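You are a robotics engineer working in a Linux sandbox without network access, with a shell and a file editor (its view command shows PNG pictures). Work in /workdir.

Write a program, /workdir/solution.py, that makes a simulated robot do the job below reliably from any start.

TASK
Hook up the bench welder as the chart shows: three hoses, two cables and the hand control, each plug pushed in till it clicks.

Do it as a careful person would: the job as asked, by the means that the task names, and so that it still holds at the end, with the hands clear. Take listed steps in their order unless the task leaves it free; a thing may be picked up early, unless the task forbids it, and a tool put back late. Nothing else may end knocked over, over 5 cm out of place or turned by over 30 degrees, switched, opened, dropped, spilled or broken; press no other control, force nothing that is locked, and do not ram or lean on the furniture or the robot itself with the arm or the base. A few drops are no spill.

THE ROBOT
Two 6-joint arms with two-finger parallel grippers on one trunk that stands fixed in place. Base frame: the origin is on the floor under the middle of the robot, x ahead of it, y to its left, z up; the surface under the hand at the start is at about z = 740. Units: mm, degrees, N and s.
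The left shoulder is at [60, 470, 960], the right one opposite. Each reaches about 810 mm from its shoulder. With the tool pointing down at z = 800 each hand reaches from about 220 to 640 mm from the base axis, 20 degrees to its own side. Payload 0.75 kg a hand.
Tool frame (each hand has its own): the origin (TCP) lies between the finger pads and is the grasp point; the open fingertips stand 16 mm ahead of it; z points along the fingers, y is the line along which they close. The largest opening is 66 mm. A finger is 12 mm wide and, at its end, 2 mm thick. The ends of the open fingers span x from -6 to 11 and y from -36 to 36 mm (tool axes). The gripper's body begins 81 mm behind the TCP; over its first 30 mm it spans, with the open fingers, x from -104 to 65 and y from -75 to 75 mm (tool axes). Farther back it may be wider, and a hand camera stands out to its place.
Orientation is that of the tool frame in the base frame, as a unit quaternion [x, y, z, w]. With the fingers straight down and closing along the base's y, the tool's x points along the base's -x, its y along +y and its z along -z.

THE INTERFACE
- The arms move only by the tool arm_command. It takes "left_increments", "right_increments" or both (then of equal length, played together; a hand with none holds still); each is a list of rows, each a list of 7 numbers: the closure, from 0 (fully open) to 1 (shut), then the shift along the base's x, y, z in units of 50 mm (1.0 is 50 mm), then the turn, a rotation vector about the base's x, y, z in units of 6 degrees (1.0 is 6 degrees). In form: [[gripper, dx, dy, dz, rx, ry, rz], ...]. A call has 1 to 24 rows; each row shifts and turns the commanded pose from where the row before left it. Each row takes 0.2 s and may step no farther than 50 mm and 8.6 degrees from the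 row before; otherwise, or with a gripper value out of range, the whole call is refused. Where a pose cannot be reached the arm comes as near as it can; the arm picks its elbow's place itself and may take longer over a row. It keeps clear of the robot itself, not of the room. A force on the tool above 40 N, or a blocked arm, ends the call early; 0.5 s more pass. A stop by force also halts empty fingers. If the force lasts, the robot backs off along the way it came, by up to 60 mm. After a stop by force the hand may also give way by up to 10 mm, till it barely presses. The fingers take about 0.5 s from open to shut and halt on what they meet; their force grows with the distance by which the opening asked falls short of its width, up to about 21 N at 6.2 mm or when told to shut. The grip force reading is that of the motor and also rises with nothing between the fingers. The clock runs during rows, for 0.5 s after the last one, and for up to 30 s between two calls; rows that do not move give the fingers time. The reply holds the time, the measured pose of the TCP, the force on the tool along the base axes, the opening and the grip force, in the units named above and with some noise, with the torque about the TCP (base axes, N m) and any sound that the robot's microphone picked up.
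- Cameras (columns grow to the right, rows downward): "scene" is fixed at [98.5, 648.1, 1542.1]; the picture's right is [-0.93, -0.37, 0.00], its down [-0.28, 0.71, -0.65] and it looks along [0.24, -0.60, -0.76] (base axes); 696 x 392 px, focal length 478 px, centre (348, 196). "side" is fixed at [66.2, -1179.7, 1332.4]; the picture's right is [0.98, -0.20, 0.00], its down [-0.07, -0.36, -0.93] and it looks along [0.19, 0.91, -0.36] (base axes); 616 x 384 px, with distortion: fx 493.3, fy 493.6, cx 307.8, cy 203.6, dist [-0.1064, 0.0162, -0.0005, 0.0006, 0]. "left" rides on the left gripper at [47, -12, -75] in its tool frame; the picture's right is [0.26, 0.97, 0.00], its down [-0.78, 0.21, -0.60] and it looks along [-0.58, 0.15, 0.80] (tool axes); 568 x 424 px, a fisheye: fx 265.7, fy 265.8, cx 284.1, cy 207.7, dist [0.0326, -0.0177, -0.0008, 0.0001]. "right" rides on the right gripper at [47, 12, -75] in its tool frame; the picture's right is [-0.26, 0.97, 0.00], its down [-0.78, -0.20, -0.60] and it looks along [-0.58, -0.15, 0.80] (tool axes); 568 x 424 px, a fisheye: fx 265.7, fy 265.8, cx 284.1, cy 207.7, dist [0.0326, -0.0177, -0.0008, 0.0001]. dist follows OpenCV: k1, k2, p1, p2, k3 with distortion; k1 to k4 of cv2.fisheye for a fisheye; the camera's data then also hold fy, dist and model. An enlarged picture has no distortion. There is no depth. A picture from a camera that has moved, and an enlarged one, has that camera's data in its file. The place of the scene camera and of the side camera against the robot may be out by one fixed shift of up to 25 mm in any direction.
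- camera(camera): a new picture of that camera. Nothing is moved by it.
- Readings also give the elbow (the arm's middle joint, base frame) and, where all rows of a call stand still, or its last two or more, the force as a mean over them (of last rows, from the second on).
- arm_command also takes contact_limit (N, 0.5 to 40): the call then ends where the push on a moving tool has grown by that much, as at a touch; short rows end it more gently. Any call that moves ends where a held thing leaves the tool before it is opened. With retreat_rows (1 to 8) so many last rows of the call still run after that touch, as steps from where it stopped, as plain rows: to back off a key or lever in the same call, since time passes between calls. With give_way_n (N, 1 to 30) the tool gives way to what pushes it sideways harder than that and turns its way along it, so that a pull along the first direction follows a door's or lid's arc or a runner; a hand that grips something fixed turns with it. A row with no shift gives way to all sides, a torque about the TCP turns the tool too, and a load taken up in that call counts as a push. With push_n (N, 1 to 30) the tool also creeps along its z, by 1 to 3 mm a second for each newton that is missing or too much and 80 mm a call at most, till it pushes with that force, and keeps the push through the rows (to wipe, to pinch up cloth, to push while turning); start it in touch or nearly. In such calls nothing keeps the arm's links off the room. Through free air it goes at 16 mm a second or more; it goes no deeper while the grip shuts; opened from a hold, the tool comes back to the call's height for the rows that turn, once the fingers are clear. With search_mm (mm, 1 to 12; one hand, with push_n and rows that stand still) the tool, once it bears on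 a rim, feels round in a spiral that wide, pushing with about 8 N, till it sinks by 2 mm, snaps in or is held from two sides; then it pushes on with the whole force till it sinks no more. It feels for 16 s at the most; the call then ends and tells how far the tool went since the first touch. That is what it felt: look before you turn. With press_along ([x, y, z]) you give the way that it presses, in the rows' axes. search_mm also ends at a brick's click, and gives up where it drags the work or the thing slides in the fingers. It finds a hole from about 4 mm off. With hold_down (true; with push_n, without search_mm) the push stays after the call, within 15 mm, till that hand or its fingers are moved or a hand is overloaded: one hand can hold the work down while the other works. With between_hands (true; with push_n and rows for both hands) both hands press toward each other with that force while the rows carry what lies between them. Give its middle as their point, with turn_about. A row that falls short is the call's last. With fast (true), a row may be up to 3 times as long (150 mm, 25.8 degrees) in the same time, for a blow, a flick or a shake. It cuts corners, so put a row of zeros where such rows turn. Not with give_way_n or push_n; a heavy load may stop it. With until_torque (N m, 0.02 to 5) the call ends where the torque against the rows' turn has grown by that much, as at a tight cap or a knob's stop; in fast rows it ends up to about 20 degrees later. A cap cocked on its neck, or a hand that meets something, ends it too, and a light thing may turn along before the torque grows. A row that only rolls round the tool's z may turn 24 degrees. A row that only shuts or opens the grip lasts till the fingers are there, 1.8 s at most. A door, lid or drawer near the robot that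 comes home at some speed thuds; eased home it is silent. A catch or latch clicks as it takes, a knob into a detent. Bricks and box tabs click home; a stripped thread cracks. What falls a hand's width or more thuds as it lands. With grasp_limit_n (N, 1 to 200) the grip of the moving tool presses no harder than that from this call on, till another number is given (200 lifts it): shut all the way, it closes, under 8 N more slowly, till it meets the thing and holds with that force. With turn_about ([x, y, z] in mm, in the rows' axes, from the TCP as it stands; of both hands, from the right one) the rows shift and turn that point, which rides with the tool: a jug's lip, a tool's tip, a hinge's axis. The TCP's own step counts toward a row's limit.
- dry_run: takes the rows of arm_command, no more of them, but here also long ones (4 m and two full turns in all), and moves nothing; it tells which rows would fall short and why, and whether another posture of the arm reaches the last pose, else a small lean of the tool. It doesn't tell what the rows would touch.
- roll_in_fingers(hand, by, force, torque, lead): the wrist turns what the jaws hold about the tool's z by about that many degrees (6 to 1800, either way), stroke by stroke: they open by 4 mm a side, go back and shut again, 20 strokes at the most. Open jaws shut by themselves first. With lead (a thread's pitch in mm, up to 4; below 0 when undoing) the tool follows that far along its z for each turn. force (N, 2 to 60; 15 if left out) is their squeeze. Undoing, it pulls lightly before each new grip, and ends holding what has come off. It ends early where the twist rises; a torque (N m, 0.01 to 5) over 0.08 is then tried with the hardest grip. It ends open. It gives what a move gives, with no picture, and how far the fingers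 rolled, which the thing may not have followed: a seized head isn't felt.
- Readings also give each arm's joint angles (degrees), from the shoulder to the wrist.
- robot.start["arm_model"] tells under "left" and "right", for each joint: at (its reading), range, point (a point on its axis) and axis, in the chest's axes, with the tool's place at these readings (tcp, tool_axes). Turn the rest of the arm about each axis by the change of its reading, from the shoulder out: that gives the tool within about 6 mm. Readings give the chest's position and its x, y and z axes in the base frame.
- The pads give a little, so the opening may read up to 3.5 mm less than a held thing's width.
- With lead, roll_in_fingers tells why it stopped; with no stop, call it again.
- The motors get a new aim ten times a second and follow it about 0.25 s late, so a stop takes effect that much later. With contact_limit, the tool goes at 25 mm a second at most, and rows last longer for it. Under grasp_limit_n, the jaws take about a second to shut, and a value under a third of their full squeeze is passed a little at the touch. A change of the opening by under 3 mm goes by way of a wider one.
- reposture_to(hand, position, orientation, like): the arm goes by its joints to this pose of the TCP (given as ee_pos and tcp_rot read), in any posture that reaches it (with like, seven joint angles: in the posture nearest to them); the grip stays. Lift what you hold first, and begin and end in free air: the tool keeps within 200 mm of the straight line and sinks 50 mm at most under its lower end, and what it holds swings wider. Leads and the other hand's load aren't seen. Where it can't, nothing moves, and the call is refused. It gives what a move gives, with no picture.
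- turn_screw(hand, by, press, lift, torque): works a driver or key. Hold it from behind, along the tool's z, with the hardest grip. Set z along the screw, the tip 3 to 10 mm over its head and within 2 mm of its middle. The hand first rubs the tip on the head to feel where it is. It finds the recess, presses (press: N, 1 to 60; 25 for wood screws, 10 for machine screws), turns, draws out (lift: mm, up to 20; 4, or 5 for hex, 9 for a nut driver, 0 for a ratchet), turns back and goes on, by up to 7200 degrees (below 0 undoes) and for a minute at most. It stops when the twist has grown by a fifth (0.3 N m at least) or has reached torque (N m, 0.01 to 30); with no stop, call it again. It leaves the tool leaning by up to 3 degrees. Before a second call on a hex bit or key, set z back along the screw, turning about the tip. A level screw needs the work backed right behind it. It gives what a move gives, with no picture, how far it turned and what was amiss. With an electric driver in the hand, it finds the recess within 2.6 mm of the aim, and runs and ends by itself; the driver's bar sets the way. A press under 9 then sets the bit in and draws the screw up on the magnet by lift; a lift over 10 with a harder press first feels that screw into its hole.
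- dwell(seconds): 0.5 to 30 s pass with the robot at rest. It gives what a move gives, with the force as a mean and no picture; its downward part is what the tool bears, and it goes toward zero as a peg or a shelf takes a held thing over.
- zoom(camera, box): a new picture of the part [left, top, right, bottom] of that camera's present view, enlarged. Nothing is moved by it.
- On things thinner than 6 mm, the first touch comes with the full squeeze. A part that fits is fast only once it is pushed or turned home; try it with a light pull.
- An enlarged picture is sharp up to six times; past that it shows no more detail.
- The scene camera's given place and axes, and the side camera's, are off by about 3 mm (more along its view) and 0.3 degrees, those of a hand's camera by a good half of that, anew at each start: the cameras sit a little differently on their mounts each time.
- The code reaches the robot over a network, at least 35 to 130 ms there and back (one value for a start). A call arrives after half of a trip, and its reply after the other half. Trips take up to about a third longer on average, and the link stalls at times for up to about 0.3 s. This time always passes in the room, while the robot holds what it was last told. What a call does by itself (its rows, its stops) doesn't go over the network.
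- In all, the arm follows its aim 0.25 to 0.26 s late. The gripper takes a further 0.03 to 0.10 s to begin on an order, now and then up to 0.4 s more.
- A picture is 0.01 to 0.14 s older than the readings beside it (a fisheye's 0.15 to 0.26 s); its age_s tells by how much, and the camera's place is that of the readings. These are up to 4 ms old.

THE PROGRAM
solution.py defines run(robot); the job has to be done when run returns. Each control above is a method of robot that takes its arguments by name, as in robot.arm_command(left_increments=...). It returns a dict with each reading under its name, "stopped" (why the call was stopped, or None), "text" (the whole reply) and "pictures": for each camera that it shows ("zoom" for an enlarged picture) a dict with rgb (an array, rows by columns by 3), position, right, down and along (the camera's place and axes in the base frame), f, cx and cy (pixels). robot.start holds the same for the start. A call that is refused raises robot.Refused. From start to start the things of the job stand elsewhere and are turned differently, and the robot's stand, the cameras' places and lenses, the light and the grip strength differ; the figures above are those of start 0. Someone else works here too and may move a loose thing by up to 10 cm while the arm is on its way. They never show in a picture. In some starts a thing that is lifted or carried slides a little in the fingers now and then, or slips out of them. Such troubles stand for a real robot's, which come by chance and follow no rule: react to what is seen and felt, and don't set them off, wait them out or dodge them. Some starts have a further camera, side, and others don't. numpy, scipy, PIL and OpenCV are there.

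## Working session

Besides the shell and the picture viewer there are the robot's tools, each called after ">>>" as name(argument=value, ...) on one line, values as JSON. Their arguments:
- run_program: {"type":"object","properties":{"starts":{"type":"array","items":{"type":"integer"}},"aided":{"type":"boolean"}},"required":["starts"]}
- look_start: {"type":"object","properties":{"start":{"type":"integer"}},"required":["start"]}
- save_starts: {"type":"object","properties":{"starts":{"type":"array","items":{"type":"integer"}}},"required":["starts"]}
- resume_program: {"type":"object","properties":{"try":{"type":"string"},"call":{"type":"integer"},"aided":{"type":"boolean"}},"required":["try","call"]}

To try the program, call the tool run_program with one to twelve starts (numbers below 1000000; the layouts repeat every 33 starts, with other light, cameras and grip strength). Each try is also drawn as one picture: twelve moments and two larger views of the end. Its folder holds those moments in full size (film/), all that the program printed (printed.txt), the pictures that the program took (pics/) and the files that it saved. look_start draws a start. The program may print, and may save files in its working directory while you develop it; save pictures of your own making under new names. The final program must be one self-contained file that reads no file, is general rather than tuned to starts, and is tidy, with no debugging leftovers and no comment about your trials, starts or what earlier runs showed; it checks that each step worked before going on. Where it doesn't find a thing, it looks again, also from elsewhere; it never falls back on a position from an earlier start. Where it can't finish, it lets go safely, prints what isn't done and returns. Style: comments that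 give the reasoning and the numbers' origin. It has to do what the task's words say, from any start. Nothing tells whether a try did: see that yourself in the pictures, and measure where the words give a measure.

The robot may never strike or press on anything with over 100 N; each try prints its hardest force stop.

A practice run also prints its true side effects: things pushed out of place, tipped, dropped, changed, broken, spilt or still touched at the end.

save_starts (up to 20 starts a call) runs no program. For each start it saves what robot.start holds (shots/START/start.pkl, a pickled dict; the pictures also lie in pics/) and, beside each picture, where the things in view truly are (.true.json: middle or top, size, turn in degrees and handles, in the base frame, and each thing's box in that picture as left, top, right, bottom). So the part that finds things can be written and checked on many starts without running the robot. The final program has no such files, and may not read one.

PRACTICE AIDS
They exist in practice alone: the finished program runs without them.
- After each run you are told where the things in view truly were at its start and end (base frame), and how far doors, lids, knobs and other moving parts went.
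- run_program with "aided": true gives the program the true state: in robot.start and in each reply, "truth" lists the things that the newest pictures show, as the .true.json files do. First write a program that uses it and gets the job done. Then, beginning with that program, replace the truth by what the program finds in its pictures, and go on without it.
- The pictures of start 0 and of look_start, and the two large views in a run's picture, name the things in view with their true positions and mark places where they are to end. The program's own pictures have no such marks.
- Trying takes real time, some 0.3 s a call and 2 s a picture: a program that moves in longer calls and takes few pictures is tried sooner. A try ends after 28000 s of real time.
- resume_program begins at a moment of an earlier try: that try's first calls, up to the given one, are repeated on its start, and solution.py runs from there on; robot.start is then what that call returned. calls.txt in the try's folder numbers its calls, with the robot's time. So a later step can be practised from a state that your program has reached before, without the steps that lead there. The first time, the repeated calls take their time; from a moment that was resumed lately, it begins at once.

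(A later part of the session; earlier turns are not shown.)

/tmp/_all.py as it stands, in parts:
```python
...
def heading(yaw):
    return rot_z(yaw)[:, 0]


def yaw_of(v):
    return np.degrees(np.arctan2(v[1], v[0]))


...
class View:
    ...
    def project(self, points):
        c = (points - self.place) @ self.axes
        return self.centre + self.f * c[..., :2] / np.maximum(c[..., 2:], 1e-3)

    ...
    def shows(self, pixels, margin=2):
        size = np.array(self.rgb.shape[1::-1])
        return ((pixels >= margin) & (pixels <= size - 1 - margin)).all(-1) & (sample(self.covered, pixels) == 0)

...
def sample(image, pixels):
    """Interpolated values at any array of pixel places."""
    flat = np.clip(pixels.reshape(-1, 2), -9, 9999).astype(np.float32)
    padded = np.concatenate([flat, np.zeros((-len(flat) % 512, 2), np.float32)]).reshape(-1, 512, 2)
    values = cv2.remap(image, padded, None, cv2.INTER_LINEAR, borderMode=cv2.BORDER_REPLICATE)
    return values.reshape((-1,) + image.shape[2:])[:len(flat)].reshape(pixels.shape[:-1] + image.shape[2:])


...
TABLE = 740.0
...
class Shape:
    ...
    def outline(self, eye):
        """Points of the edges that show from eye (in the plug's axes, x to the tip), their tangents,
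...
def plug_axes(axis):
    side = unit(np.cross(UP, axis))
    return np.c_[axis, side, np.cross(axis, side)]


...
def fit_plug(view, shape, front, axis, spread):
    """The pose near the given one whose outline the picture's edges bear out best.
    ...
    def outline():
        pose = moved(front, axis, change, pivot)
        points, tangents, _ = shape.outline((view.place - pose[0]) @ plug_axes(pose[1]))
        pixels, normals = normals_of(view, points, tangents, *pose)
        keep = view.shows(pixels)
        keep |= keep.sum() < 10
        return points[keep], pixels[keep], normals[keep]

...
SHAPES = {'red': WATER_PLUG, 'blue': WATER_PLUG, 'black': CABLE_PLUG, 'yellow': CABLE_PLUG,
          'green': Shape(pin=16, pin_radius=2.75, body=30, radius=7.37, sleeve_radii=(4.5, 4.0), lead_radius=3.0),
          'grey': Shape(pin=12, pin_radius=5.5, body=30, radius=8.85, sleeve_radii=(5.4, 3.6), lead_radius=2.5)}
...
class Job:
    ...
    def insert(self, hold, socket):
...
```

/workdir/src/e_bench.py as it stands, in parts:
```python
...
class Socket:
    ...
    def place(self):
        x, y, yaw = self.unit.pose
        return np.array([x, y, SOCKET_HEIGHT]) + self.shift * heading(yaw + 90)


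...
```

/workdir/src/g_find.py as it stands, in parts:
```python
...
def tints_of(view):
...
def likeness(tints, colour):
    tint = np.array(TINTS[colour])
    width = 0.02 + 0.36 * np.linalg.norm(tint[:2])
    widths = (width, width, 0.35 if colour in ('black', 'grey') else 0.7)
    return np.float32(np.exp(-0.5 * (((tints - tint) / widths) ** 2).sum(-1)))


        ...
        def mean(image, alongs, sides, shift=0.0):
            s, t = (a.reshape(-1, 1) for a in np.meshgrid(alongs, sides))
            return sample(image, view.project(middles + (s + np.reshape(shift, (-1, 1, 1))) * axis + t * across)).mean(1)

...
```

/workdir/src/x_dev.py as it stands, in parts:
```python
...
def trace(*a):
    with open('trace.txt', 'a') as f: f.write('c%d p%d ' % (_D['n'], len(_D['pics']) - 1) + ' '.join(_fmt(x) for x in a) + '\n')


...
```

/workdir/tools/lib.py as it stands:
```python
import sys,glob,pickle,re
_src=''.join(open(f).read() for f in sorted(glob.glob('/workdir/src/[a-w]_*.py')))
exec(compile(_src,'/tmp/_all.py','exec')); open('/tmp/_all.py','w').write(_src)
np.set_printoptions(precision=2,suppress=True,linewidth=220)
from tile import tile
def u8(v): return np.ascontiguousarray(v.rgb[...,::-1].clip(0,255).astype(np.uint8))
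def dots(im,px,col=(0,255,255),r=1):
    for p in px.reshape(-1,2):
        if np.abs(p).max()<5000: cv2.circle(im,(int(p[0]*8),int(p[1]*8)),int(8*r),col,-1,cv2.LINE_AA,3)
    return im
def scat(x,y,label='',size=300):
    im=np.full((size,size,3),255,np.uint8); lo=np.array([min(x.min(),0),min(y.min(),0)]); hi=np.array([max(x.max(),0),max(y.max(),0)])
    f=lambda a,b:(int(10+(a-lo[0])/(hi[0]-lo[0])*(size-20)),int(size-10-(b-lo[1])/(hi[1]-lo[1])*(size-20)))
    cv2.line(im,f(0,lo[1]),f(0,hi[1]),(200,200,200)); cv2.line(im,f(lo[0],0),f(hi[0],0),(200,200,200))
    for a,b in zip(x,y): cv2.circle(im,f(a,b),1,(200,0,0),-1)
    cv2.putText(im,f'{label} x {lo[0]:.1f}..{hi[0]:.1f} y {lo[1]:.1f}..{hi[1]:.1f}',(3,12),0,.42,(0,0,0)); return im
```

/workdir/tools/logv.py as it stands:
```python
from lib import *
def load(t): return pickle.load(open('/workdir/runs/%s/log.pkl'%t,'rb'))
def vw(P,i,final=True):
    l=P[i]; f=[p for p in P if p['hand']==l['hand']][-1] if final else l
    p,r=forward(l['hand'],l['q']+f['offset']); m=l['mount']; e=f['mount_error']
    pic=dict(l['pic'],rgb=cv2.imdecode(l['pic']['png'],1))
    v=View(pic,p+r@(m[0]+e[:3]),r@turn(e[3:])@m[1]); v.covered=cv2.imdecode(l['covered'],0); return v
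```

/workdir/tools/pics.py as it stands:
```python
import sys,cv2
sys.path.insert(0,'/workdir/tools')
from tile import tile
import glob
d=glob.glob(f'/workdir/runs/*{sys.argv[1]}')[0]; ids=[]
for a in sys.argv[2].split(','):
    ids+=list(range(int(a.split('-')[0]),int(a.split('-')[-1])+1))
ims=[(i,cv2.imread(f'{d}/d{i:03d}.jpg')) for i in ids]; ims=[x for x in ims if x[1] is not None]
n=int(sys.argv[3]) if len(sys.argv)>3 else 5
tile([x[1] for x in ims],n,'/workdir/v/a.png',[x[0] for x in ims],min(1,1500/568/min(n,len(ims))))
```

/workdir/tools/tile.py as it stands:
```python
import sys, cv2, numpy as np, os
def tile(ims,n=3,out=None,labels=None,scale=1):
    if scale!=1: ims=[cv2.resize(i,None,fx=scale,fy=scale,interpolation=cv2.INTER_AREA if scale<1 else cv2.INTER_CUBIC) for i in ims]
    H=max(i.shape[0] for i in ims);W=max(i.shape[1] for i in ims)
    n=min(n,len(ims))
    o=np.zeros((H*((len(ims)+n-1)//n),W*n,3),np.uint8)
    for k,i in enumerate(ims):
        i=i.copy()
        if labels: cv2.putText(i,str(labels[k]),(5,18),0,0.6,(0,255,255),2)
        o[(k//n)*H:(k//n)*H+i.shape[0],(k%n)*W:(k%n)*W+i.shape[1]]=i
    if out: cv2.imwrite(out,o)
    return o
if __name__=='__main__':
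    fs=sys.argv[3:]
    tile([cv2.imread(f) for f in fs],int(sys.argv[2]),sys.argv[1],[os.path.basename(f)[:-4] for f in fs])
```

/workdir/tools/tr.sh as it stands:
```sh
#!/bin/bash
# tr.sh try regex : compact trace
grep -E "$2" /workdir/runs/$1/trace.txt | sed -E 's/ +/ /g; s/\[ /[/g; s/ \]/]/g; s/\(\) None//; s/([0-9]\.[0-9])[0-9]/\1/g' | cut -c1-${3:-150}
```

View /workdir/v/a.png

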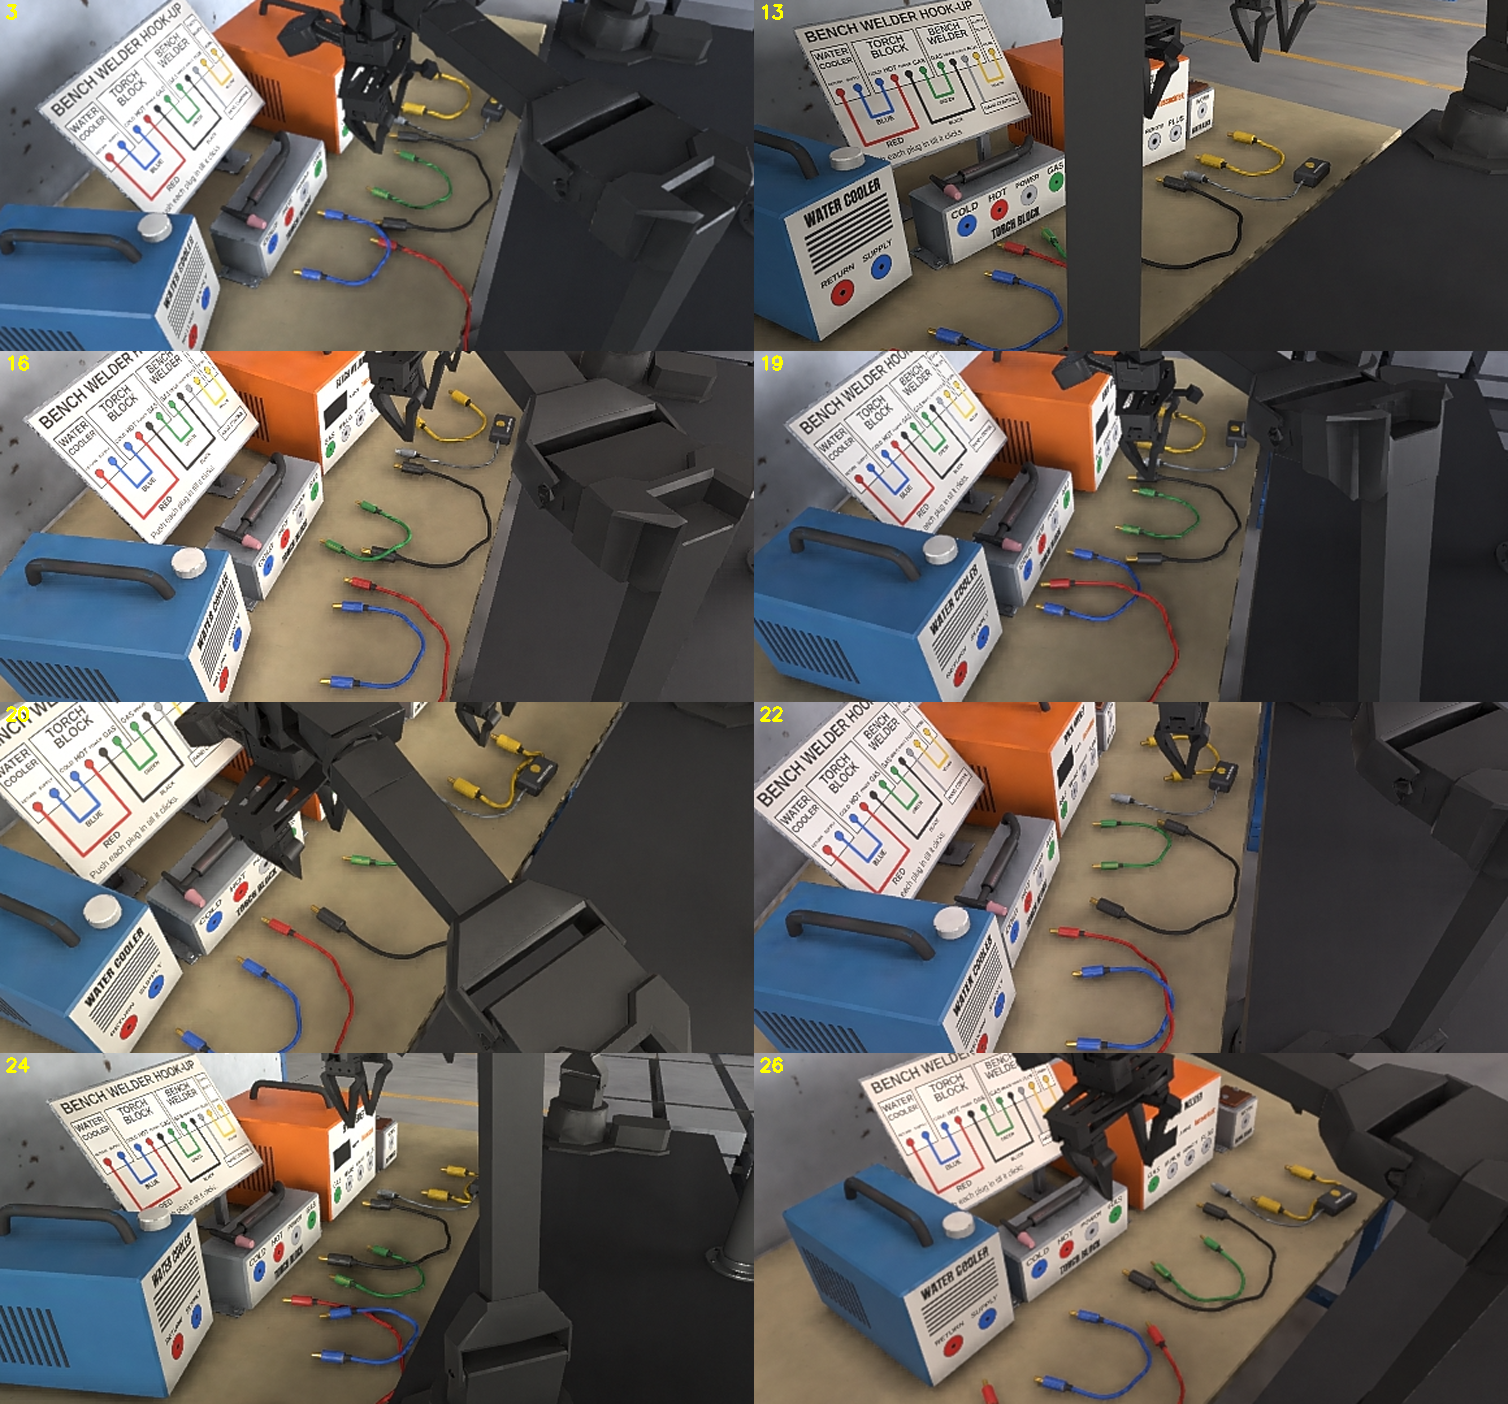

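```bash
cd /workdir && tools/tr.sh 027_start13 '=====|plug |SETBACK|plan|inspect' 130 | sed -n '28,75p'; python3 tools/pics.py 027_start13 33,34,41,47,48,49 3
```

```text
c156 p34 plug green [528.7 107.1 746.3] -18.6 -0.7 score 1.1 support 0.7
c182 p37 inspect green GAS [-0.5 0.0 0.] 0.7 hole [0.4 -0.1 -0.3] empty False DONE
c182 p37 ===== green GAS try 0 [564.2 -80.5 795.]
c184 p38 plug green [444.0 -59.1 746.1] -57.6 0.5 score 1.5 support 0.6
c184 p38 plan 64.1 right 24
c187 p39 plug green [441.2 -56.9 747.3] -56.5 -0.7 score 1.1 support 0.6
c213 p42 inspect green GAS [-2.6 -0.0 0.0] 0.6 hole [0.0 0.8 -0.1] empty False DONE
c213 p42 ===== black POWER try 0 [571.1 98.4 795.]
c219 p44 plug black [489.2 -147.5 747.6] 14.6 0.3 score 1.5 support 0.6
c219 p44 plug black [504.0 -46.0 750.3] -47.9 0.5 score 0.9 support 0.2
c224 p46 plug black [475.9 -22.3 748.2] 142.5 -1.4 score 0.9 support 0.2
c229 p48 plug black [489.9 -147.8 747.0] 14.1 0.8 score 1.5 support 0.6
c229 p48 plug black [502.7 -40.5 747.6] -54.8 0.6 score 1.0 support 0.3
c236 p51 plug black [492.9 -151.5 747.7] 13.9 0.0 score 1.0 support 0.5
c241 p53 plug black [492.1 -147.6 746.6] 14.2 0.4 score 1.2 support 0.5
c241 p53 plan inf left -32
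c241 p53 SETBACK the plug lies out of reach
c243 p53 ===== black POWER try 1 [571.1 98.4 795.]
c246 p54 inspect black POWER [-7.4 -0.1 -3.2] 0.1 hole [0.1 -0.5 -0.3] empty True OPEN
c249 p55 plug black [490.7 -146.5 747.1] 13.8 1.0 score 1.5 support 0.6
c255 p57 plug black [490.6 -146.9 746.6] 14.0 0.8 score 1.4 support 0.6
c255 p57 plug black [505.5 -44.9 748.7] -57.9 1.7 score 0.8 support 0.2
c261 p59 plug black [489.2 -149.0 747.9] 14.2 0.8 score 1.4 support 0.6
c261 p59 plug black [510.2 -49.7 748.6] -40.1 -1.2 score 1.0 support 0.2
c267 p61 plug black [489.7 -146.6 747.4] 13.7 1.0 score 1.5 support 0.5
c267 p61 plug black [504.8 -42.8 748.0] -58.8 2.3 score 0.8 support 0.3
c275 p64 plug black [491.4 -149.1 746.9] 14.5 0.0 score 1.3 support 0.5
c281 p66 plug black [492.8 -146.8 746.3] 14.2 0.3 score 1.1 support 0.5
c281 p66 plan inf left -32
c281 p66 SETBACK the plug lies out of reach
c283 p66 ===== black POWER try 2 [571.1 98.4 795.]
c286 p67 inspect black POWER [-7.5 0.6 -3.1] 0.2 hole [0.1 -0.3 -0.2] empty True OPEN
c289 p68 plug black [488.8 -147.8 747.8] 14.4 0.4 score 1.5 support 0.6
c292 p69 plug black [516.9 -53.0 751.9] -16.7 -0.6 score 0.8 support 0.2
c295 p70 plug black [488.6 -148.0 748.1] 14.5 0.1 score 1.5 support 0.6
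c295 p70 plug black [508.7 -45.4 745.4] -51.6 0.6 score 0.9 support 0.2
c300 p72 plug black [489.5 -149.8 749.4] 14.8 0.4 score 1.3 support 0.6
c300 p72 plug black [515.4 -52.1 750.] -31.7 -0.6 score 0.9 support 0.3
c305 p74 plug black [488.1 -147.7 747.9] 14.6 0.5 score 1.5 support 0.6
c305 p74 plug black [495.4 -53.9 750.7] -104.8 -1.0 score 0.8 support 0.1
c317 p79 plug black [491.1 -148.4 746.7] 14.1 -0.0 score 1.3 support 0.6
c317 p79 plug black [305.4 -307.3 753.3] 108.0 1.6 score 0.8 support 0.1
c317 p79 plan inf left -32
c317 p79 SETBACK the plug lies out of reach
c319 p79 ===== black POWER try 3 [571.1 98.4 795.]
c322 p80 inspect black POWER [-10.0 0.6 -2.2] 0.1 hole [-0.0 -0.4 -0.3] empty True OPEN
c325 p81 plug black [489.9 -147.3 747.1] 14.2 0.9 score 1.5 support 0.6
c325 p81 plug black [505.1 -47.9 747.9] -62.9 0.8 score 0.8 support 0.2
```

View /workdir/v/a.png

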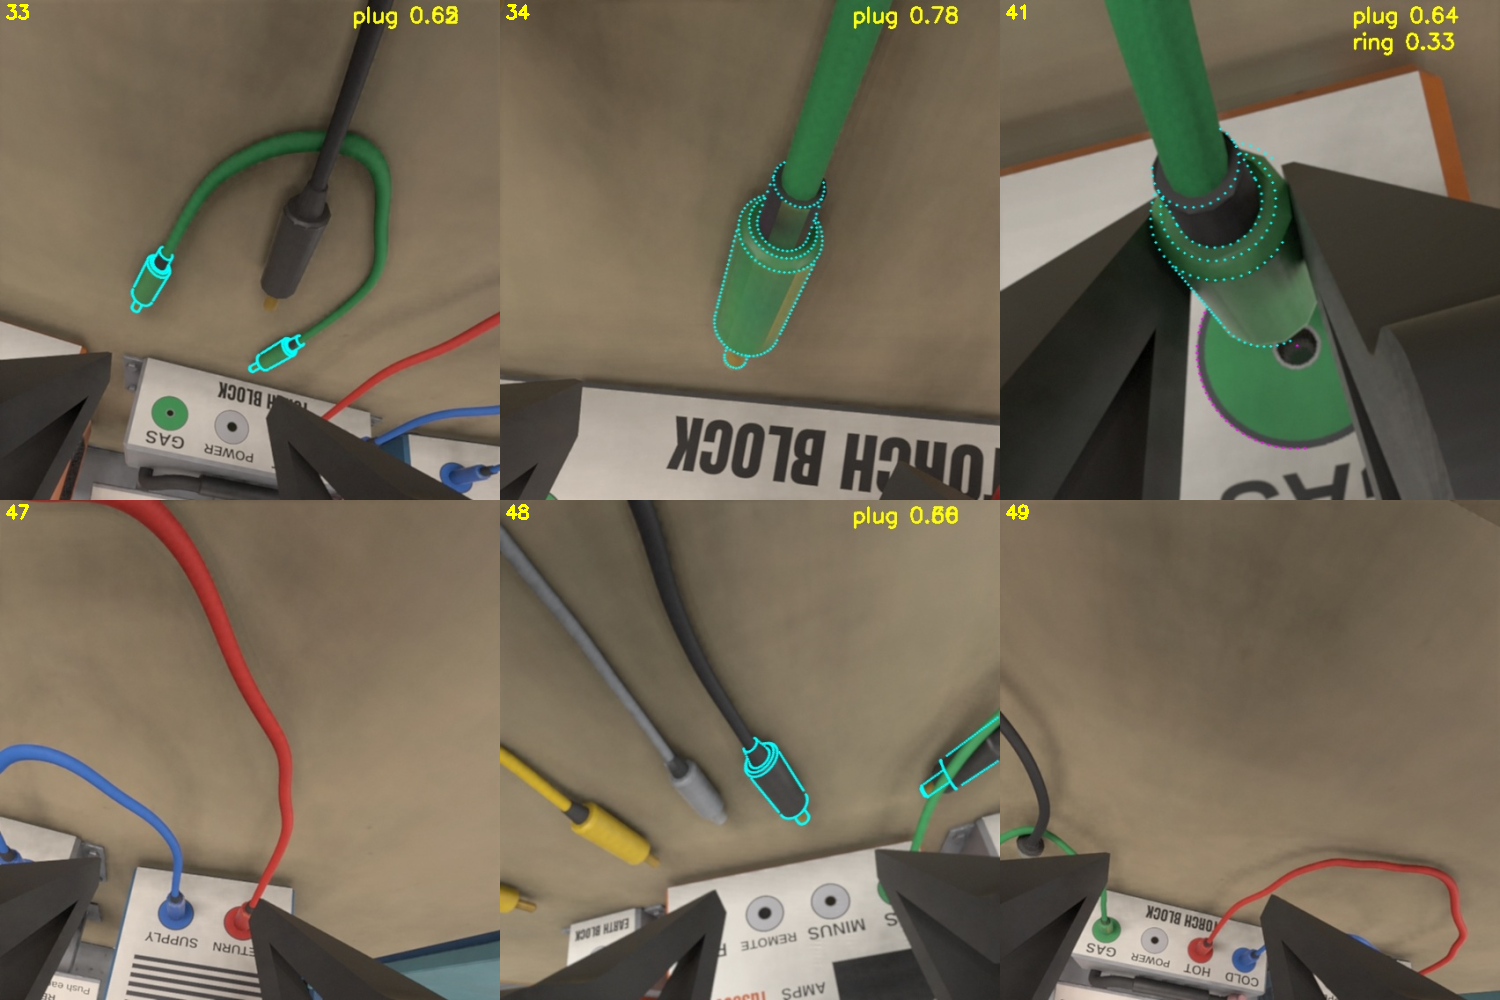

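```bash
cd /workdir && for s in 1 2 3; do echo == $s; grep -B7 -E 'SETBACK' runs/027_start$s/trace.txt | grep -E 'SETBACK|plug |=====|touch|shut|plan|EVENT|fits' | sed -E 's/ +/ /g; s/\[ /[/g; s/ \]/]/g; s/([0-9]\.[0-9])[0-9]/\1/g' | cut -c1-140; done
```

```text
== 1
c184 p38 ===== green GAS try 0 [522.6 -22.9 795.]
c186 p39 plug green [509.1 -18.4 746.0] 1.7 2.7 score 1.4 support 0.4
c186 p39 plan 8.4 right 0
c189 p40 plug green [504.4 -14.0 748.4] 1.2 0.5 score 1.1 support 0.7
c193 p40 touch [-1.8 -0.2 -1.1] [-0.1 2. 7.4]
c195 p40 SETBACK the fingers do not hold the plug
c231 p46 ===== black POWER try 0 [516.9 143.5 795.]
c234 p47 plug black [356.6 134.1 747.1] 27.1 3.1 score 1.4 support 0.6
c237 p48 plug black [456.8 -76.8 748.6] 24.3 0.5 score 1.5 support 0.6
c237 p48 plan 5.0 left 0
c240 p49 plug black [360.3 137.3 744.5] 24.5 2.1 score 1.0 support 0.4
c244 p49 touch [-0.5 -1.4 5.3] [-8.4 10.9 17.5]
c245 p49 SETBACK the fingers came down on something
c254 p52 plug black [356.4 134.9 747.3] 26.3 3.2 score 1.1 support 0.6
c257 p53 plug black [458.0 -76.7 747.8] 23.9 0.6 score 1.5 support 0.7
c257 p53 plan 5.0 left 0
c260 p54 plug black [364.2 139.3 745.1] 27.1 1.0 score 1.1 support 0.4
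c264 p54 touch [0.4 -2.1 4.5] [-7.1 10.9 14.7]
c266 p54 shut [0.5 -2.7 4.7] [1.2 -3.1 -0.6] 20.6 [24.1 0. -13.6]
c269 p55 fits [22.3 0.7 -9.5] [56.9 -2.7 5.2] 0.3 [13.1 0.7 -7.5] [57.2 -1.7 -0.2] 0.6
c269 p55 SETBACK the plug lies badly in the fingers
c315 p63 ===== black MINUS try 0 [518.6 -80.7 795.]
c318 p64 plug black [459.3 -87.7 748.0] -1.3 0.7 score 1.5 support 0.6
c318 p64 plan 0.0 right 0
c320 p65 plug black [459.5 -87.5 749.7] -0.9 4.1 score 1.1 support 0.4
c324 p65 touch [0.6 2.2 2.0] [-8. -10.2 10.7]
c326 p65 shut [1.0 3.0 2.5] [1.9 3.9 -0.4] 20.2 [22.3 -0. -10.0]
c328 p65 EVENT None stopped in row 3 (right hand): the held thing left the tool; the commanded pose is now the measured one
c328 p65 SETBACK the arm was stopped
== 2
c248 p49 EVENT snap None
c255 p50 ===== black MINUS try 0 [580.6 -35.9 795.]
c257 p51 plug black [500.8 -47.7 748.2] -6.6 0.8 score 1.5 support 0.6
c257 p51 plan 13.9 right 0
c260 p52 plug black [449.2 -40.5 752.0] 171.8 1.8 score 1.1 support 0.2
c260 p52 SETBACK the plug is no longer where it lay
== 3
c248 p51 EVENT snap None
c255 p52 ===== black MINUS try 0 [504.1 -91.9 795.]
c258 p53 plug black [429.8 -113.4 747.1] -15.1 0.7 score 1.2 support 0.5
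c258 p53 plan 0.0 right 0
c260 p54 plug black [383.4 -100.5 750.4] 164.4 -1.5 score 0.8 support 0.4
c260 p54 SETBACK the plug is no longer where it lay
c262 p54 ===== black MINUS try 1 [504.1 -91.9 795.]
c266 p56 plug black [429.8 -112.1 746.9] -15.1 0.7 score 1.4 support 0.6
c266 p56 plan 0.0 right 0
c268 p57 plug black [384.4 -101.1 750.4] 163.8 -2.1 score 0.8 support 0.4
c268 p57 SETBACK the plug is no longer where it lay
```

```bash
cd /workdir && python3 - <<'E'
import sys; sys.path.insert(0,'tools')
from tile import tile
import cv2
L=[(1,39),(1,40),(1,47),(1,49),(1,54),(1,55),(1,65),(2,51),(2,52),(3,53),(3,54),(3,57)]
tile([cv2.imread(f'runs/027_start{s}/d{i:03d}.jpg') for s,i in L],4,'v/a.png',[f'{s}:{i}' for s,i in L],0.66)
E
```

```text
(no output)
```

View /workdir/v/a.png

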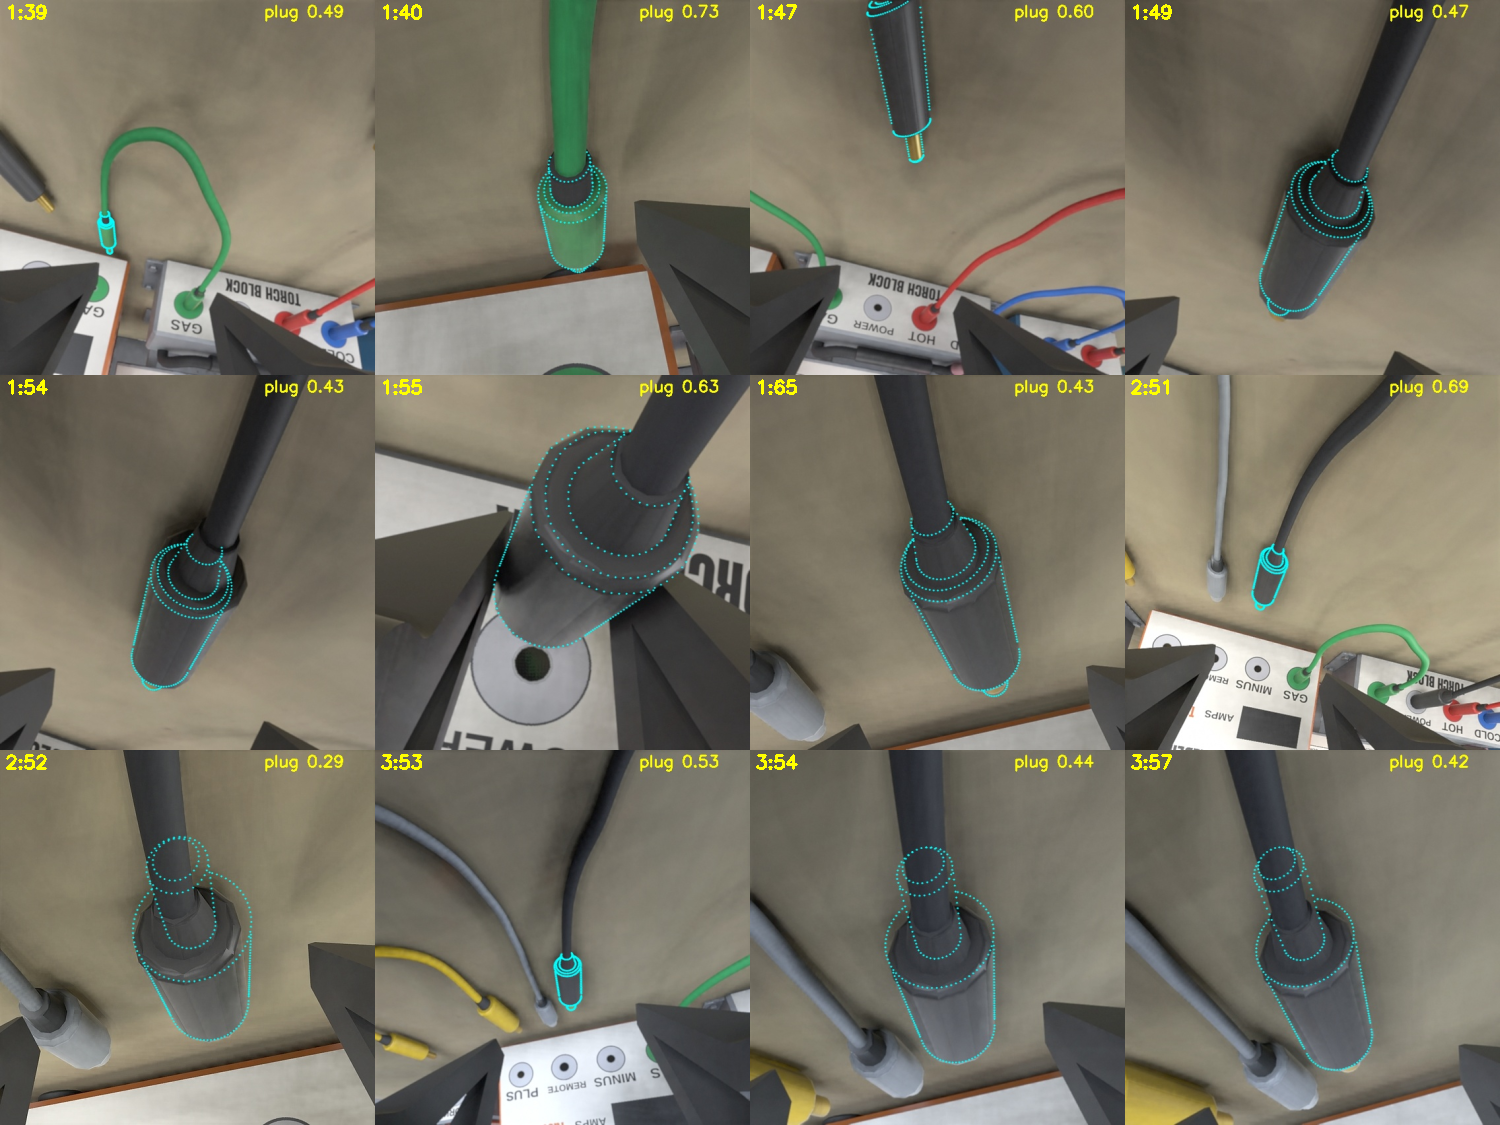

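```bash
cd /workdir && ls runs | tail -12 | tr '\n' ' '; cat > tools/closeups.py <<'E'
from logv import *
import time
def cases(tries):
    for t in tries:
        P,C=load(t)
        for line in open(f'/workdir/runs/{t}/trace.txt'):
            m=re.match(r'c\d+ p(\d+) plan ([\d.]+) ',line)
            if not m: continue
            i=int(m.group(1))+1
            if i>=len(P) or not P[i]['fits']: continue
            now=P[i]['fits'][0]
            prev=[f for p in P[max(0,i-6):i] for f in p['fits'] if f[0]=='plug' and f[1]==now[1] and f[6]>0.4]
            if not prev: continue
            prev=min(prev,key=lambda f:np.linalg.norm(f[4]-now[4]))
            yield t,i,vw(P,i,False),now,prev
if __name__=='__main__':
    for t,i,v,now,prev in cases(['027_start1','027_start2','027_start3','026_start5']):
        shape=SHAPES[now[1]]; A=plug_axes(prev[5]); out=[]; t0=time.time()
        for s in (-6,0,6):
            f,a,sup=fit_plug(v,shape,prev[4]+s*prev[5],prev[5],[3,2,2,3,2])
            out.append('%s %.2f'%(((f-prev[4])@A).round(1),sup))
        print(t[-6:],i,now[1],'was',((now[4]-prev[4])@A).round(1),'%.2f'%now[6],'|',' | '.join(out),'%.1fs'%(time.time()-t0))
E
cd tools && python3 closeups.py | sed -E 's/ +/ /g; s/\[ /[/g'
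```

```text
020_start0 021_start0 022_start0 023_start0 024_start0 025_start0 026_start0 026_start5 027_start1 027_start13 027_start2 027_start3 start1 14 red was [0.4 0.4 0.1] 0.75 | [-0.2 0.3 0.4] 0.76 | [0. 0.4 0.3] 0.77 | [0.3 0.4 0.1] 0.76 2.2s
start1 19 red was [-4.6 0.4 2.6] 0.73 | [-4.8 0.4 2.7] 0.75 | [-4.6 0.4 2.6] 0.74 | [-4.4 0.4 2.5] 0.73 2.0s
start1 25 red was [1.1 1.1 0.8] 0.79 | [-0.1 1. 1.5] 0.78 | [0.1 1. 1.3] 0.78 | [0.5 1.1 1.1] 0.79 1.8s
start1 30 red was [-3.4 0.1 2.6] 0.74 | [-3.4 0.1 2.6] 0.74 | [-0.9 0.3 1.2] 0.65 | [-0.4 0.4 0.9] 0.62 1.8s
start1 35 green was [-0.1 -1.2 1.2] 0.77 | [-1.5 -1.4 1.9] 0.73 | [-0.3 -1.3 1.3] 0.78 | [0.1 -1.2 1.1] 0.77 1.7s
start1 40 green was [-4.4 4.5 2.6] 0.73 | [-4.7 4.5 2.7] 0.73 | [-4.2 4.5 2.5] 0.75 | [4.4 5.3 -1.3] 0.50 1.6s
start1 43 green was [-1.6 -0.2 1. ] 0.79 | [-1.9 -0.1 1.1] 0.78 | [-1.7 -0.2 1. ] 0.80 | [-1.5 -0.2 0.9] 0.81 1.5s
start1 49 black was [4.6 1.2 -2.8] 0.47 | [-1.7 1. 3.6] 0.73 | [-1.6 1. 3.6] 0.72 | [2.3 1.2 1.9] 0.44 2.1s
start1 54 black was [4.4 0.3 0.5] 0.43 | [-6.1 -0.3 6.3] 0.69 | [-6.1 -0.3 6.3] 0.68 | [-5.2 -0.2 5.8] 0.62 2.5s
start1 60 black was [0.4 0. -0.4] 0.69 | [-0.3 -0.1 -0. ] 0.74 | [-0.2 -0.1 -0. ] 0.73 | [-0.1 -0.1 -0.1] 0.72 2.5s
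start1 65 black was [0.2 0.2 1.7] 0.43 | [-2.8 0.2 2.8] 0.62 | [-2.6 0.2 2.7] 0.60 | [-1.9 0.2 2.6] 0.68 2.5s
start1 68 black was [-1.7 -1.2 2.4] 0.66 | [-3.2 -0.9 3. ] 0.70 | [-1.8 -1.2 2.4] 0.66 | [-1.7 -1.2 2.4] 0.66 2.7s
start1 73 black was [1. -1.1 -0.4] 0.77 | [1. -1. -0.7] 0.81 | [0.9 -1.1 -0.3] 0.80 | [1.2 -1. -0.8] 0.78 2.6s
start1 79 black was [-3.4 -0.9 2.7] 0.78 | [-3.4 -0.9 2.7] 0.80 | [-3.4 -0.9 2.7] 0.79 | [-3.4 -0.9 2.7] 0.76 2.6s
start1 84 grey was [-2.2 0.1 2.1] 0.73 | [-5.4 0.3 3.5] 0.50 | [-2.1 0.1 2.1] 0.73 | [1.9 0.1 -0.7] 0.41 2.2s
start2 14 red was [-2.7 1.7 1.7] 0.83 | [-2.9 1.6 1.8] 0.84 | [-2.8 1.6 1.8] 0.84 | [-2.6 1.7 1.6] 0.84 2.1s
start2 19 red was [-6.4 1.2 3. ] 0.78 | [-6.4 1.1 3. ] 0.80 | [-6.2 1.2 2.9] 0.78 | [-3.2 1.4 1. ] 0.61 2.0s
start2 25 red was [-0.7 -0.2 1.1] 0.84 | [-1. -0.2 1.3] 0.86 | [-0.8 -0.2 1.2] 0.85 | [-0.6 -0.2 1.1] 0.83 1.9s
start2 30 red was [-3. 0.7 1.3] 0.77 | [-3.2 0.7 1.4] 0.79 | [-3. 0.7 1.3] 0.77 | [-2.8 0.7 1.2] 0.75 2.0s
start2 36 green was [-2.7 -0.8 1.5] 0.77 | [-3. -0.9 1.7] 0.79 | [-2.8 -0.8 1.6] 0.78 | [-2.3 -0.7 1.3] 0.78 1.7s
start2 41 green was [-3.8 0.1 2.8] 0.77 | [-4. 0. 2.9] 0.78 | [-3.7 0.1 2.7] 0.76 | [-3.5 0.2 2.6] 0.74 1.8s
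start2 47 black was [1.3 1.2 -2.1] 0.63 | [-0.5 1. -1.1] 0.73 | [-0.4 1. -1.1] 0.71 | [-0.3 1. -1.2] 0.71 2.4s
start2 52 black was [-48.8 6.5 3.2] 0.29 | [-2.6 -2.3 3.3] 0.33 | [-0.8 -0.2 2.7] 0.26 | [2.2 2.6 0.1] 0.24 2.2s
start2 55 black was [-2.4 -1.4 1.5] 0.74 | [-2.4 -1.4 1.5] 0.74 | [-2.4 -1.4 1.4] 0.73 | [-1.2 -1.6 0.9] 0.62 2.7s
start2 60 black was [0.3 0.1 -1.1] 0.77 | [0.2 0.1 -1. ] 0.80 | [0.2 0.1 -1. ] 0.77 | [0.3 0.1 -1.1] 0.75 2.9s
start2 65 black was [-0.4 0.2 -1.2] 0.79 | [-0.5 0.2 -1.2] 0.80 | [-0.5 0.2 -1.2] 0.79 | [-0.4 0.2 -1.2] 0.77 2.8s
start2 70 grey was [-0.5 -0.4 -0.9] 0.70 | [-0.7 -0.3 -0.8] 0.71 | [-0.6 -0.4 -0.8] 0.70 | [-0.4 -0.4 -0.9] 0.70 2.3s
start3 16 red was [0.3 -0.5 -0.1] 0.75 | [-0.2 -0.6 0.1] 0.81 | [0. -0.6 -0.2] 0.78 | [0.3 -0.5 -0.2] 0.75 2.1s
start3 21 red was [0.4 -0.3 -0.5] 0.84 | [-0. -0.3 -0.3] 0.81 | [0.3 -0.3 -0.4] 0.82 | [0.4 -0.3 -0.5] 0.82 2.1s
start3 27 red was [0.9 -1. -0.3] 0.82 | [0.6 -1.1 -0.2] 0.85 | [0.8 -1.1 -0.3] 0.83 | [1. -1. -0.4] 0.82 2.0s
start3 32 red was [-1. -1.4 0.9] 0.80 | [-1.2 -1.4 1. ] 0.82 | [-1. -1.4 0.9] 0.80 | [-0.5 -1.3 0.6] 0.77 1.9s
start3 38 green was [0.1 -0.6 0.4] 0.81 | [-1.7 -0.9 1.2] 0.74 | [0.2 -0.6 0.3] 0.81 | [0.3 -0.6 0.2] 0.81 1.8s
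start3 43 green was [-0.8 0.7 0.3] 0.82 | [-1.1 0.7 0.5] 0.81 | [-0.8 0.7 0.4] 0.82 | [-0.7 0.7 0.2] 0.81 1.7s
start3 49 black was [-0.9 -0.6 0.4] 0.72 | [-1.1 -0.6 0.5] 0.75 | [-1. -0.6 0.4] 0.72 | [-0.6 -0.4 0.2] 0.71 2.4s
start3 54 black was [-44.7 4.3 3.7] 0.44 | [0. -0.9 2.8] 0.17 | [1.8 -1.5 2.3] 0.21 | [6.7 -2.7 -0.8] 0.19 2.1s
start3 57 black was [-1.1 0.3 -0. ] 0.42 | [-5.5 1.1 -1.4] 0.45 | [-4.7 0.9 -0.3] 0.48 | [-0.2 0.7 0.6] 0.43 2.1s
start3 60 black was [-2.9 1. 2.8] 0.70 | [-2.9 0.9 3.4] 0.68 | [-2.6 1. 2.7] 0.68 | [-2.6 1. 2.7] 0.67 2.4s
start3 65 black was [-0.2 0.5 1.1] 0.72 | [-0.2 0.5 1.2] 0.71 | [-0.2 0.5 1.1] 0.72 | [-0.1 0.5 1.1] 0.70 2.4s
start3 70 black was [-0.9 -0.4 1.5] 0.69 | [-0.9 -0.3 1.5] 0.69 | [-0.9 -0.4 1.5] 0.68 | [-0.7 -0.3 1.4] 0.67 2.1s
start3 75 grey was [1.1 0.2 -0.1] 0.64 | [-0.2 0.3 0.6] 0.62 | [1. 0.2 0. ] 0.63 | [1.1 0.2 -0.1] 0.65 2.2s
start5 19 red was [-66.8 -150.2 -46.1] 0.81 | [-6. -0. -0.] 0.00 | [0. 0. 0.] 0.00 | [6. 0. 0.] 0.00 2.0s
start5 25 red was [-77.9 201.3 -48.8] 0.75 | [-6. 0. 0.] 0.00 | [0. 0. 0.] 0.00 | [6. -0. -0.] 0.00 2.2s
start5 31 red was [-51.1 -231.4 -46.3] 0.76 | [-6. -0. -0.] 0.00 | [0. 0. 0.] 0.00 | [6. 0. 0.] 0.00 2.0s
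start5 43 green was [-43.5 -128.3 -44.7] 0.79 | [-6. -0. -0.] 0.00 | [0. 0. 0.] 0.00 | [6. 0. 0.] 0.00 2.0s
start5 55 black was [0.6 -240.9 -0.1] 0.66 | [-6. 0. -0.] 0.00 | [0. 0. 0.] 0.00 | [6. -0. 0.] 0.00 2.5s
start5 73 black was [-1.8 -140.4 0.7] 0.76 | [-6. 0. 0.] 0.00 | [0. 0. 0.] 0.00 | [6. -0. -0.] 0.00 2.3s
```

```bash
cd /workdir/tools && cat > /tmp/t.py <<'E'
import sys; sys.path.insert(0,'/workdir/tools')
from closeups import *
ims=[]
for t,i,v,now,prev in cases(['027_start2','027_start3']):
    if (t[-1],i) not in (('2',52),('3',54),('3',57),('2',55),('3',60)): continue
    P,C=load(t)
    shape=SHAPES[now[1]]; A=plug_axes(prev[5]); res=[]
    for s in (-12,-6,0,6):
      for y in (-4,0,4):
        f,a,sup=fit_plug(v,shape,prev[4]+A@[s,y,-s/2],prev[5],[3,2,2,3,2]); res.append((sup,f,a))
    sup,f,a=max(res,key=lambda r:r[0])
    print(t,i,[p['hand'] for p in P[i-2:i+1]],'prev',prev[4],yaw_of(prev[5]).round(1),'best',(f-prev[4])@A,yaw_of(a).round(1),np.degrees(a[2]).round(1),round(sup,2),np.round([r[0] for r in res],2), P[i]['q'])
    B=plug_axes(a); ims.append(dots(u8(v),v.project(f+shape.outline((v.place-f)@B)[0]@B.T)))
tile(ims,5,'/workdir/v/a.png',scale=0.55)
E
python3 /tmp/t.py
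```

```text
027_start2 52 ['left', 'left', 'right'] prev [497.91 -32.48 749.28] 16.9 best [-0.89 -0.    2.74] 13.8 4.6 0.31 [0.16 0.24 0.25 0.25 0.26 0.25 0.27 0.26 0.31 0.27 0.25 0.24] [ 57.12  51.29  74.2  132.   -50.5  -82.6 ]
027_start2 55 ['right', 'right', 'right'] prev [499.13 -46.36 747.25] -6.3 best [-2.57 -1.4   1.56] -6.1 -0.6 0.74 [0.74 0.74 0.73 0.73 0.74 0.74 0.72 0.73 0.73 0.59 0.59 0.59] [ 56.89  49.9   72.84 131.8  -50.7  -82.4 ]
027_start3 54 ['left', 'right', 'right'] prev [428.15 -95.61 747.27] 11.9 best [-5.24  1.91  9.37] 7.5 2.2 0.29 [0.14 0.23 0.29 0.2  0.23 0.19 0.2  0.21 0.2  0.16 0.24 0.22] [ 62.89  41.28  95.42 121.9  -51.8  -62.8 ]
027_start3 57 ['right', 'right', 'right'] prev [ 383.49 -100.56  750.46] 164.4 best [-4.94  0.92 -0.42] 164.3 -0.2 0.49 [0.2  0.46 0.18 0.43 0.49 0.46 0.41 0.48 0.48 0.34 0.43 0.44] [ 62.75  40.63  94.18 121.5  -52.   -62.9 ]
027_start3 60 ['right', 'right', 'right'] prev [ 428.02 -114.    747.53] -15.0 best [-2.9   0.96  2.83] -14.8 -0.7 0.69 [0.45 0.69 0.69 0.68 0.68 0.69 0.63 0.68 0.68 0.48 0.63 0.62] [ 62.64  40.33  94.6  121.1  -51.5  -62.4 ]
```

View /workdir/v/a.png

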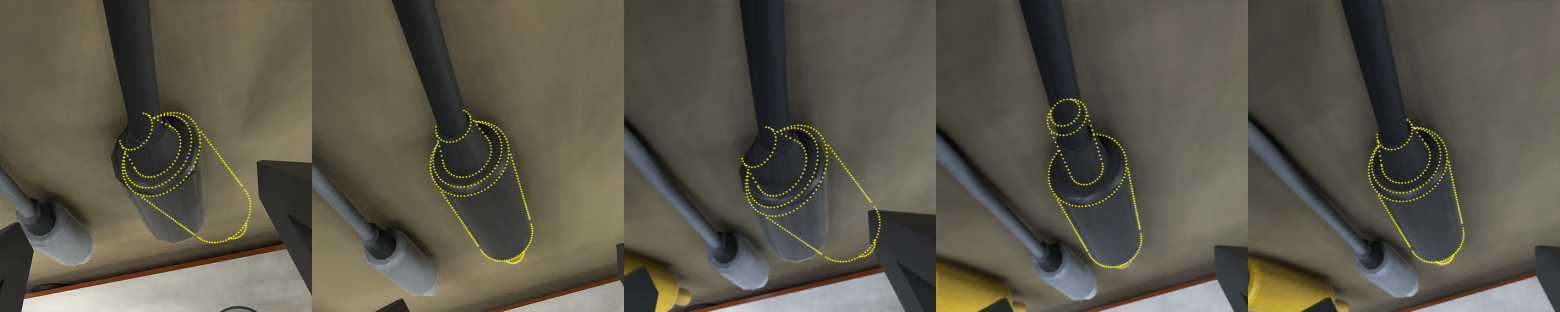

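```bash
cd /workdir && cat >> src/g_find.py <<'E'


def crossings(view, tints, top, under):
    """The points of the table where a lead of one colour lies over a lead of another:
    there the upper colour shows, and the lower one on both sides of it."""
    points = table_grid(view, TABLE + 7, 1.5)
    upper, lower = likeness(tints, top), likeness(tints, under) * (view.covered == 0)
    points = points[sample(upper, view.project(points)) > 0.4]
    if not len(points):
        return points
    # The leads are 7 mm thick at most, so 8 to 14 mm to either side lies beyond the upper one.
    steps = np.array([[reach * heading(yaw) for reach in (8, 11, 14)] for yaw in range(0, 180, 10)])
    sides = [sample(lower, view.project(points[:, None, None] + side * steps)).mean(-1) for side in (1, -1)]
    return points[np.minimum(*sides).max(1) > 0.45]


def table_grid(view, height, step):
    """The points of a level grid that a picture shows."""
    grid = np.mgrid[-350:350:step, -350:350:step].reshape(2, -1).T + view.place[:2]
    points = np.c_[grid, np.full(len(grid), height)]
    return points[view.shows(view.project(points), 8)]
E
cat > /tmp/t.py <<'E'
import sys; sys.path.insert(0,'/workdir/tools')
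from logv import *
order=['blue','red','green','black','yellow','grey']
ims=[]
for t in sys.argv[1:]:
    P,C=load(t)
    for i,p in enumerate(P):
        if p['opening']<50 or i<12 or i>60: continue
        v=vw(P,i,False)
        if v.place[2]<860: continue
        T=tints_of(v); im=u8(v); hit=[]
        for a in order:
            for b in order:
                if a==b: continue
                pts=crossings(v,T,a,b); pts=pts[pts[:,0]<500]
                if len(pts)>2: hit.append(f'{a}>{b} {len(pts)} {pts.mean(0)[:2].round()}'); dots(im,v.project(pts))
        if hit: print(t,i,hit); ims.append(im)
tile(ims[:20],5,'/workdir/v/a.png',scale=0.53)
E
cd tools; time python3 /tmp/t.py 027_start13 027_start3 | cut -c1-200
```

```text
027_start13 12 ['black>blue 32 [423. 341.]', 'black>red 25 [435. 404.]']
027_start13 17 ['black>red 13 [437. 405.]', 'black>green 3 [499. 120.]', 'grey>blue 14 [461. 250.]']
027_start13 22 ['black>red 27 [435. 402.]']
027_start13 23 ['blue>grey 4 [489. 311.]', 'black>green 6 [497. 114.]', 'grey>blue 11 [494. 337.]', 'grey>black 98 [423.  77.]']
027_start13 28 ['black>green 8 [498. 116.]', 'grey>blue 12 [479. 311.]']
027_start13 33 ['black>green 60 [451.  50.]', 'grey>black 20 [406.  74.]']
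027_start13 38 ['green>black 11 [406.  47.]', 'black>green 52 [419.  -7.]', 'grey>black 14 [425.  47.]']
027_start13 43 ['blue>grey 3 [488. 315.]', 'grey>blue 14 [495. 344.]']
027_start13 44 ['black>yellow 53 [ 447. -277.]', 'black>grey 61 [ 441. -202.]', 'grey>black 54 [ 449. -184.]']
027_start13 45 ['grey>blue 10 [497. 296.]']
027_start13 46 ['black>green 27 [466. -13.]']
027_start13 47 ['grey>blue 15 [494. 242.]']
027_start13 48 ['green>black 9 [497. -38.]', 'black>yellow 54 [ 447. -277.]', 'black>grey 57 [ 440. -202.]', 'grey>black 44 [ 452. -180.]']
027_start13 49 ['black>green 36 [478. -31.]']
027_start13 51 ['black>green 34 [478. -11.]', 'grey>black 6 [ 466. -164.]']
027_start13 53 ['black>green 28 [474.   6.]', 'black>yellow 67 [ 459. -355.]', 'black>grey 63 [ 443. -203.]', 'grey>black 78 [ 407. -206.]']
027_start13 55 ['green>black 5 [497. -29.]', 'black>green 22 [465.  10.]', 'black>yellow 51 [ 448. -276.]', 'black>grey 58 [ 439. -202.]', 'grey>black 3 [ 459. -154.]']
027_start13 56 ['blue>grey 5 [481. 350.]', 'grey>blue 13 [491. 363.]']
027_start13 57 ['green>black 7 [498. -33.]', 'black>green 26 [464.   8.]', 'black>yellow 38 [ 448. -275.]', 'black>grey 59 [ 441. -201.]', 'grey>black 28 [ 448. -189.]']
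027_start13 58 ['grey>blue 11 [490. 306.]']
027_start13 59 ['black>green 24 [462.  -9.]', 'grey>black 51 [ 460. -153.]']
027_start13 60 ['grey>blue 9 [490. 255.]']
027_start3 12 ['black>blue 29 [435. 268.]']
027_start3 13 ['blue>red 47 [363. 171.]', 'red>blue 5 [366. 173.]', 'black>blue 38 [417. 262.]']
027_start3 15 ['black>blue 43 [424. 265.]']
027_start3 20 ['black>blue 45 [457. 205.]', 'black>green 8 [386.  68.]', 'grey>blue 6 [450. 281.]', 'grey>green 4 [386.  69.]', 'grey>black 12 [366. 128.]']
027_start3 25 ['grey>blue 4 [484. 318.]']
027_start3 26 ['black>red 35 [337. 171.]', 'grey>red 5 [338. 173.]', 'grey>black 8 [363. 126.]']
027_start3 31 ['black>red 23 [346. 169.]', 'black>green 6 [389.  69.]', 'black>grey 4 [357. 128.]', 'grey>black 99 [351. 128.]']
027_start3 36 ['black>green 9 [388.  64.]', 'black>grey 6 [344. 131.]', 'grey>black 25 [341. 129.]']
027_start3 37 ['black>green 44 [377. -20.]', 'black>grey 84 [413. -97.]', 'grey>black 204 [399. -89.]']
027_start3 42 ['black>green 25 [411. -46.]', 'black>yellow 95 [ 404. -265.]', 'black>grey 74 [ 423. -135.]', 'grey>black 140 [ 403. -104.]']
027_start3 47 ['black>grey 6 [349. 129.]', 'grey>black 49 [348. 128.]']
027_start3 48 ['black>yellow 47 [ 401. -193.]', 'black>grey 63 [ 421. -141.]', 'grey>black 40 [ 335. -110.]']
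027_start3 53 ['black>yellow 111 [ 403. -274.]', 'black>grey 58 [ 409. -141.]', 'grey>black 18 [ 406. -123.]']
027_start3 56 ['black>yellow 41 [ 401. -192.]', 'black>grey 70 [ 404. -139.]', 'grey>black 7 [ 397. -105.]']
027_start3 59 ['black>yellow 111 [ 401. -273.]', 'black>grey 55 [ 413. -142.]', 'grey>black 35 [ 407. -122.]']
real	3m18.852s
user	5m43.860s
sys	0m5.685s
```

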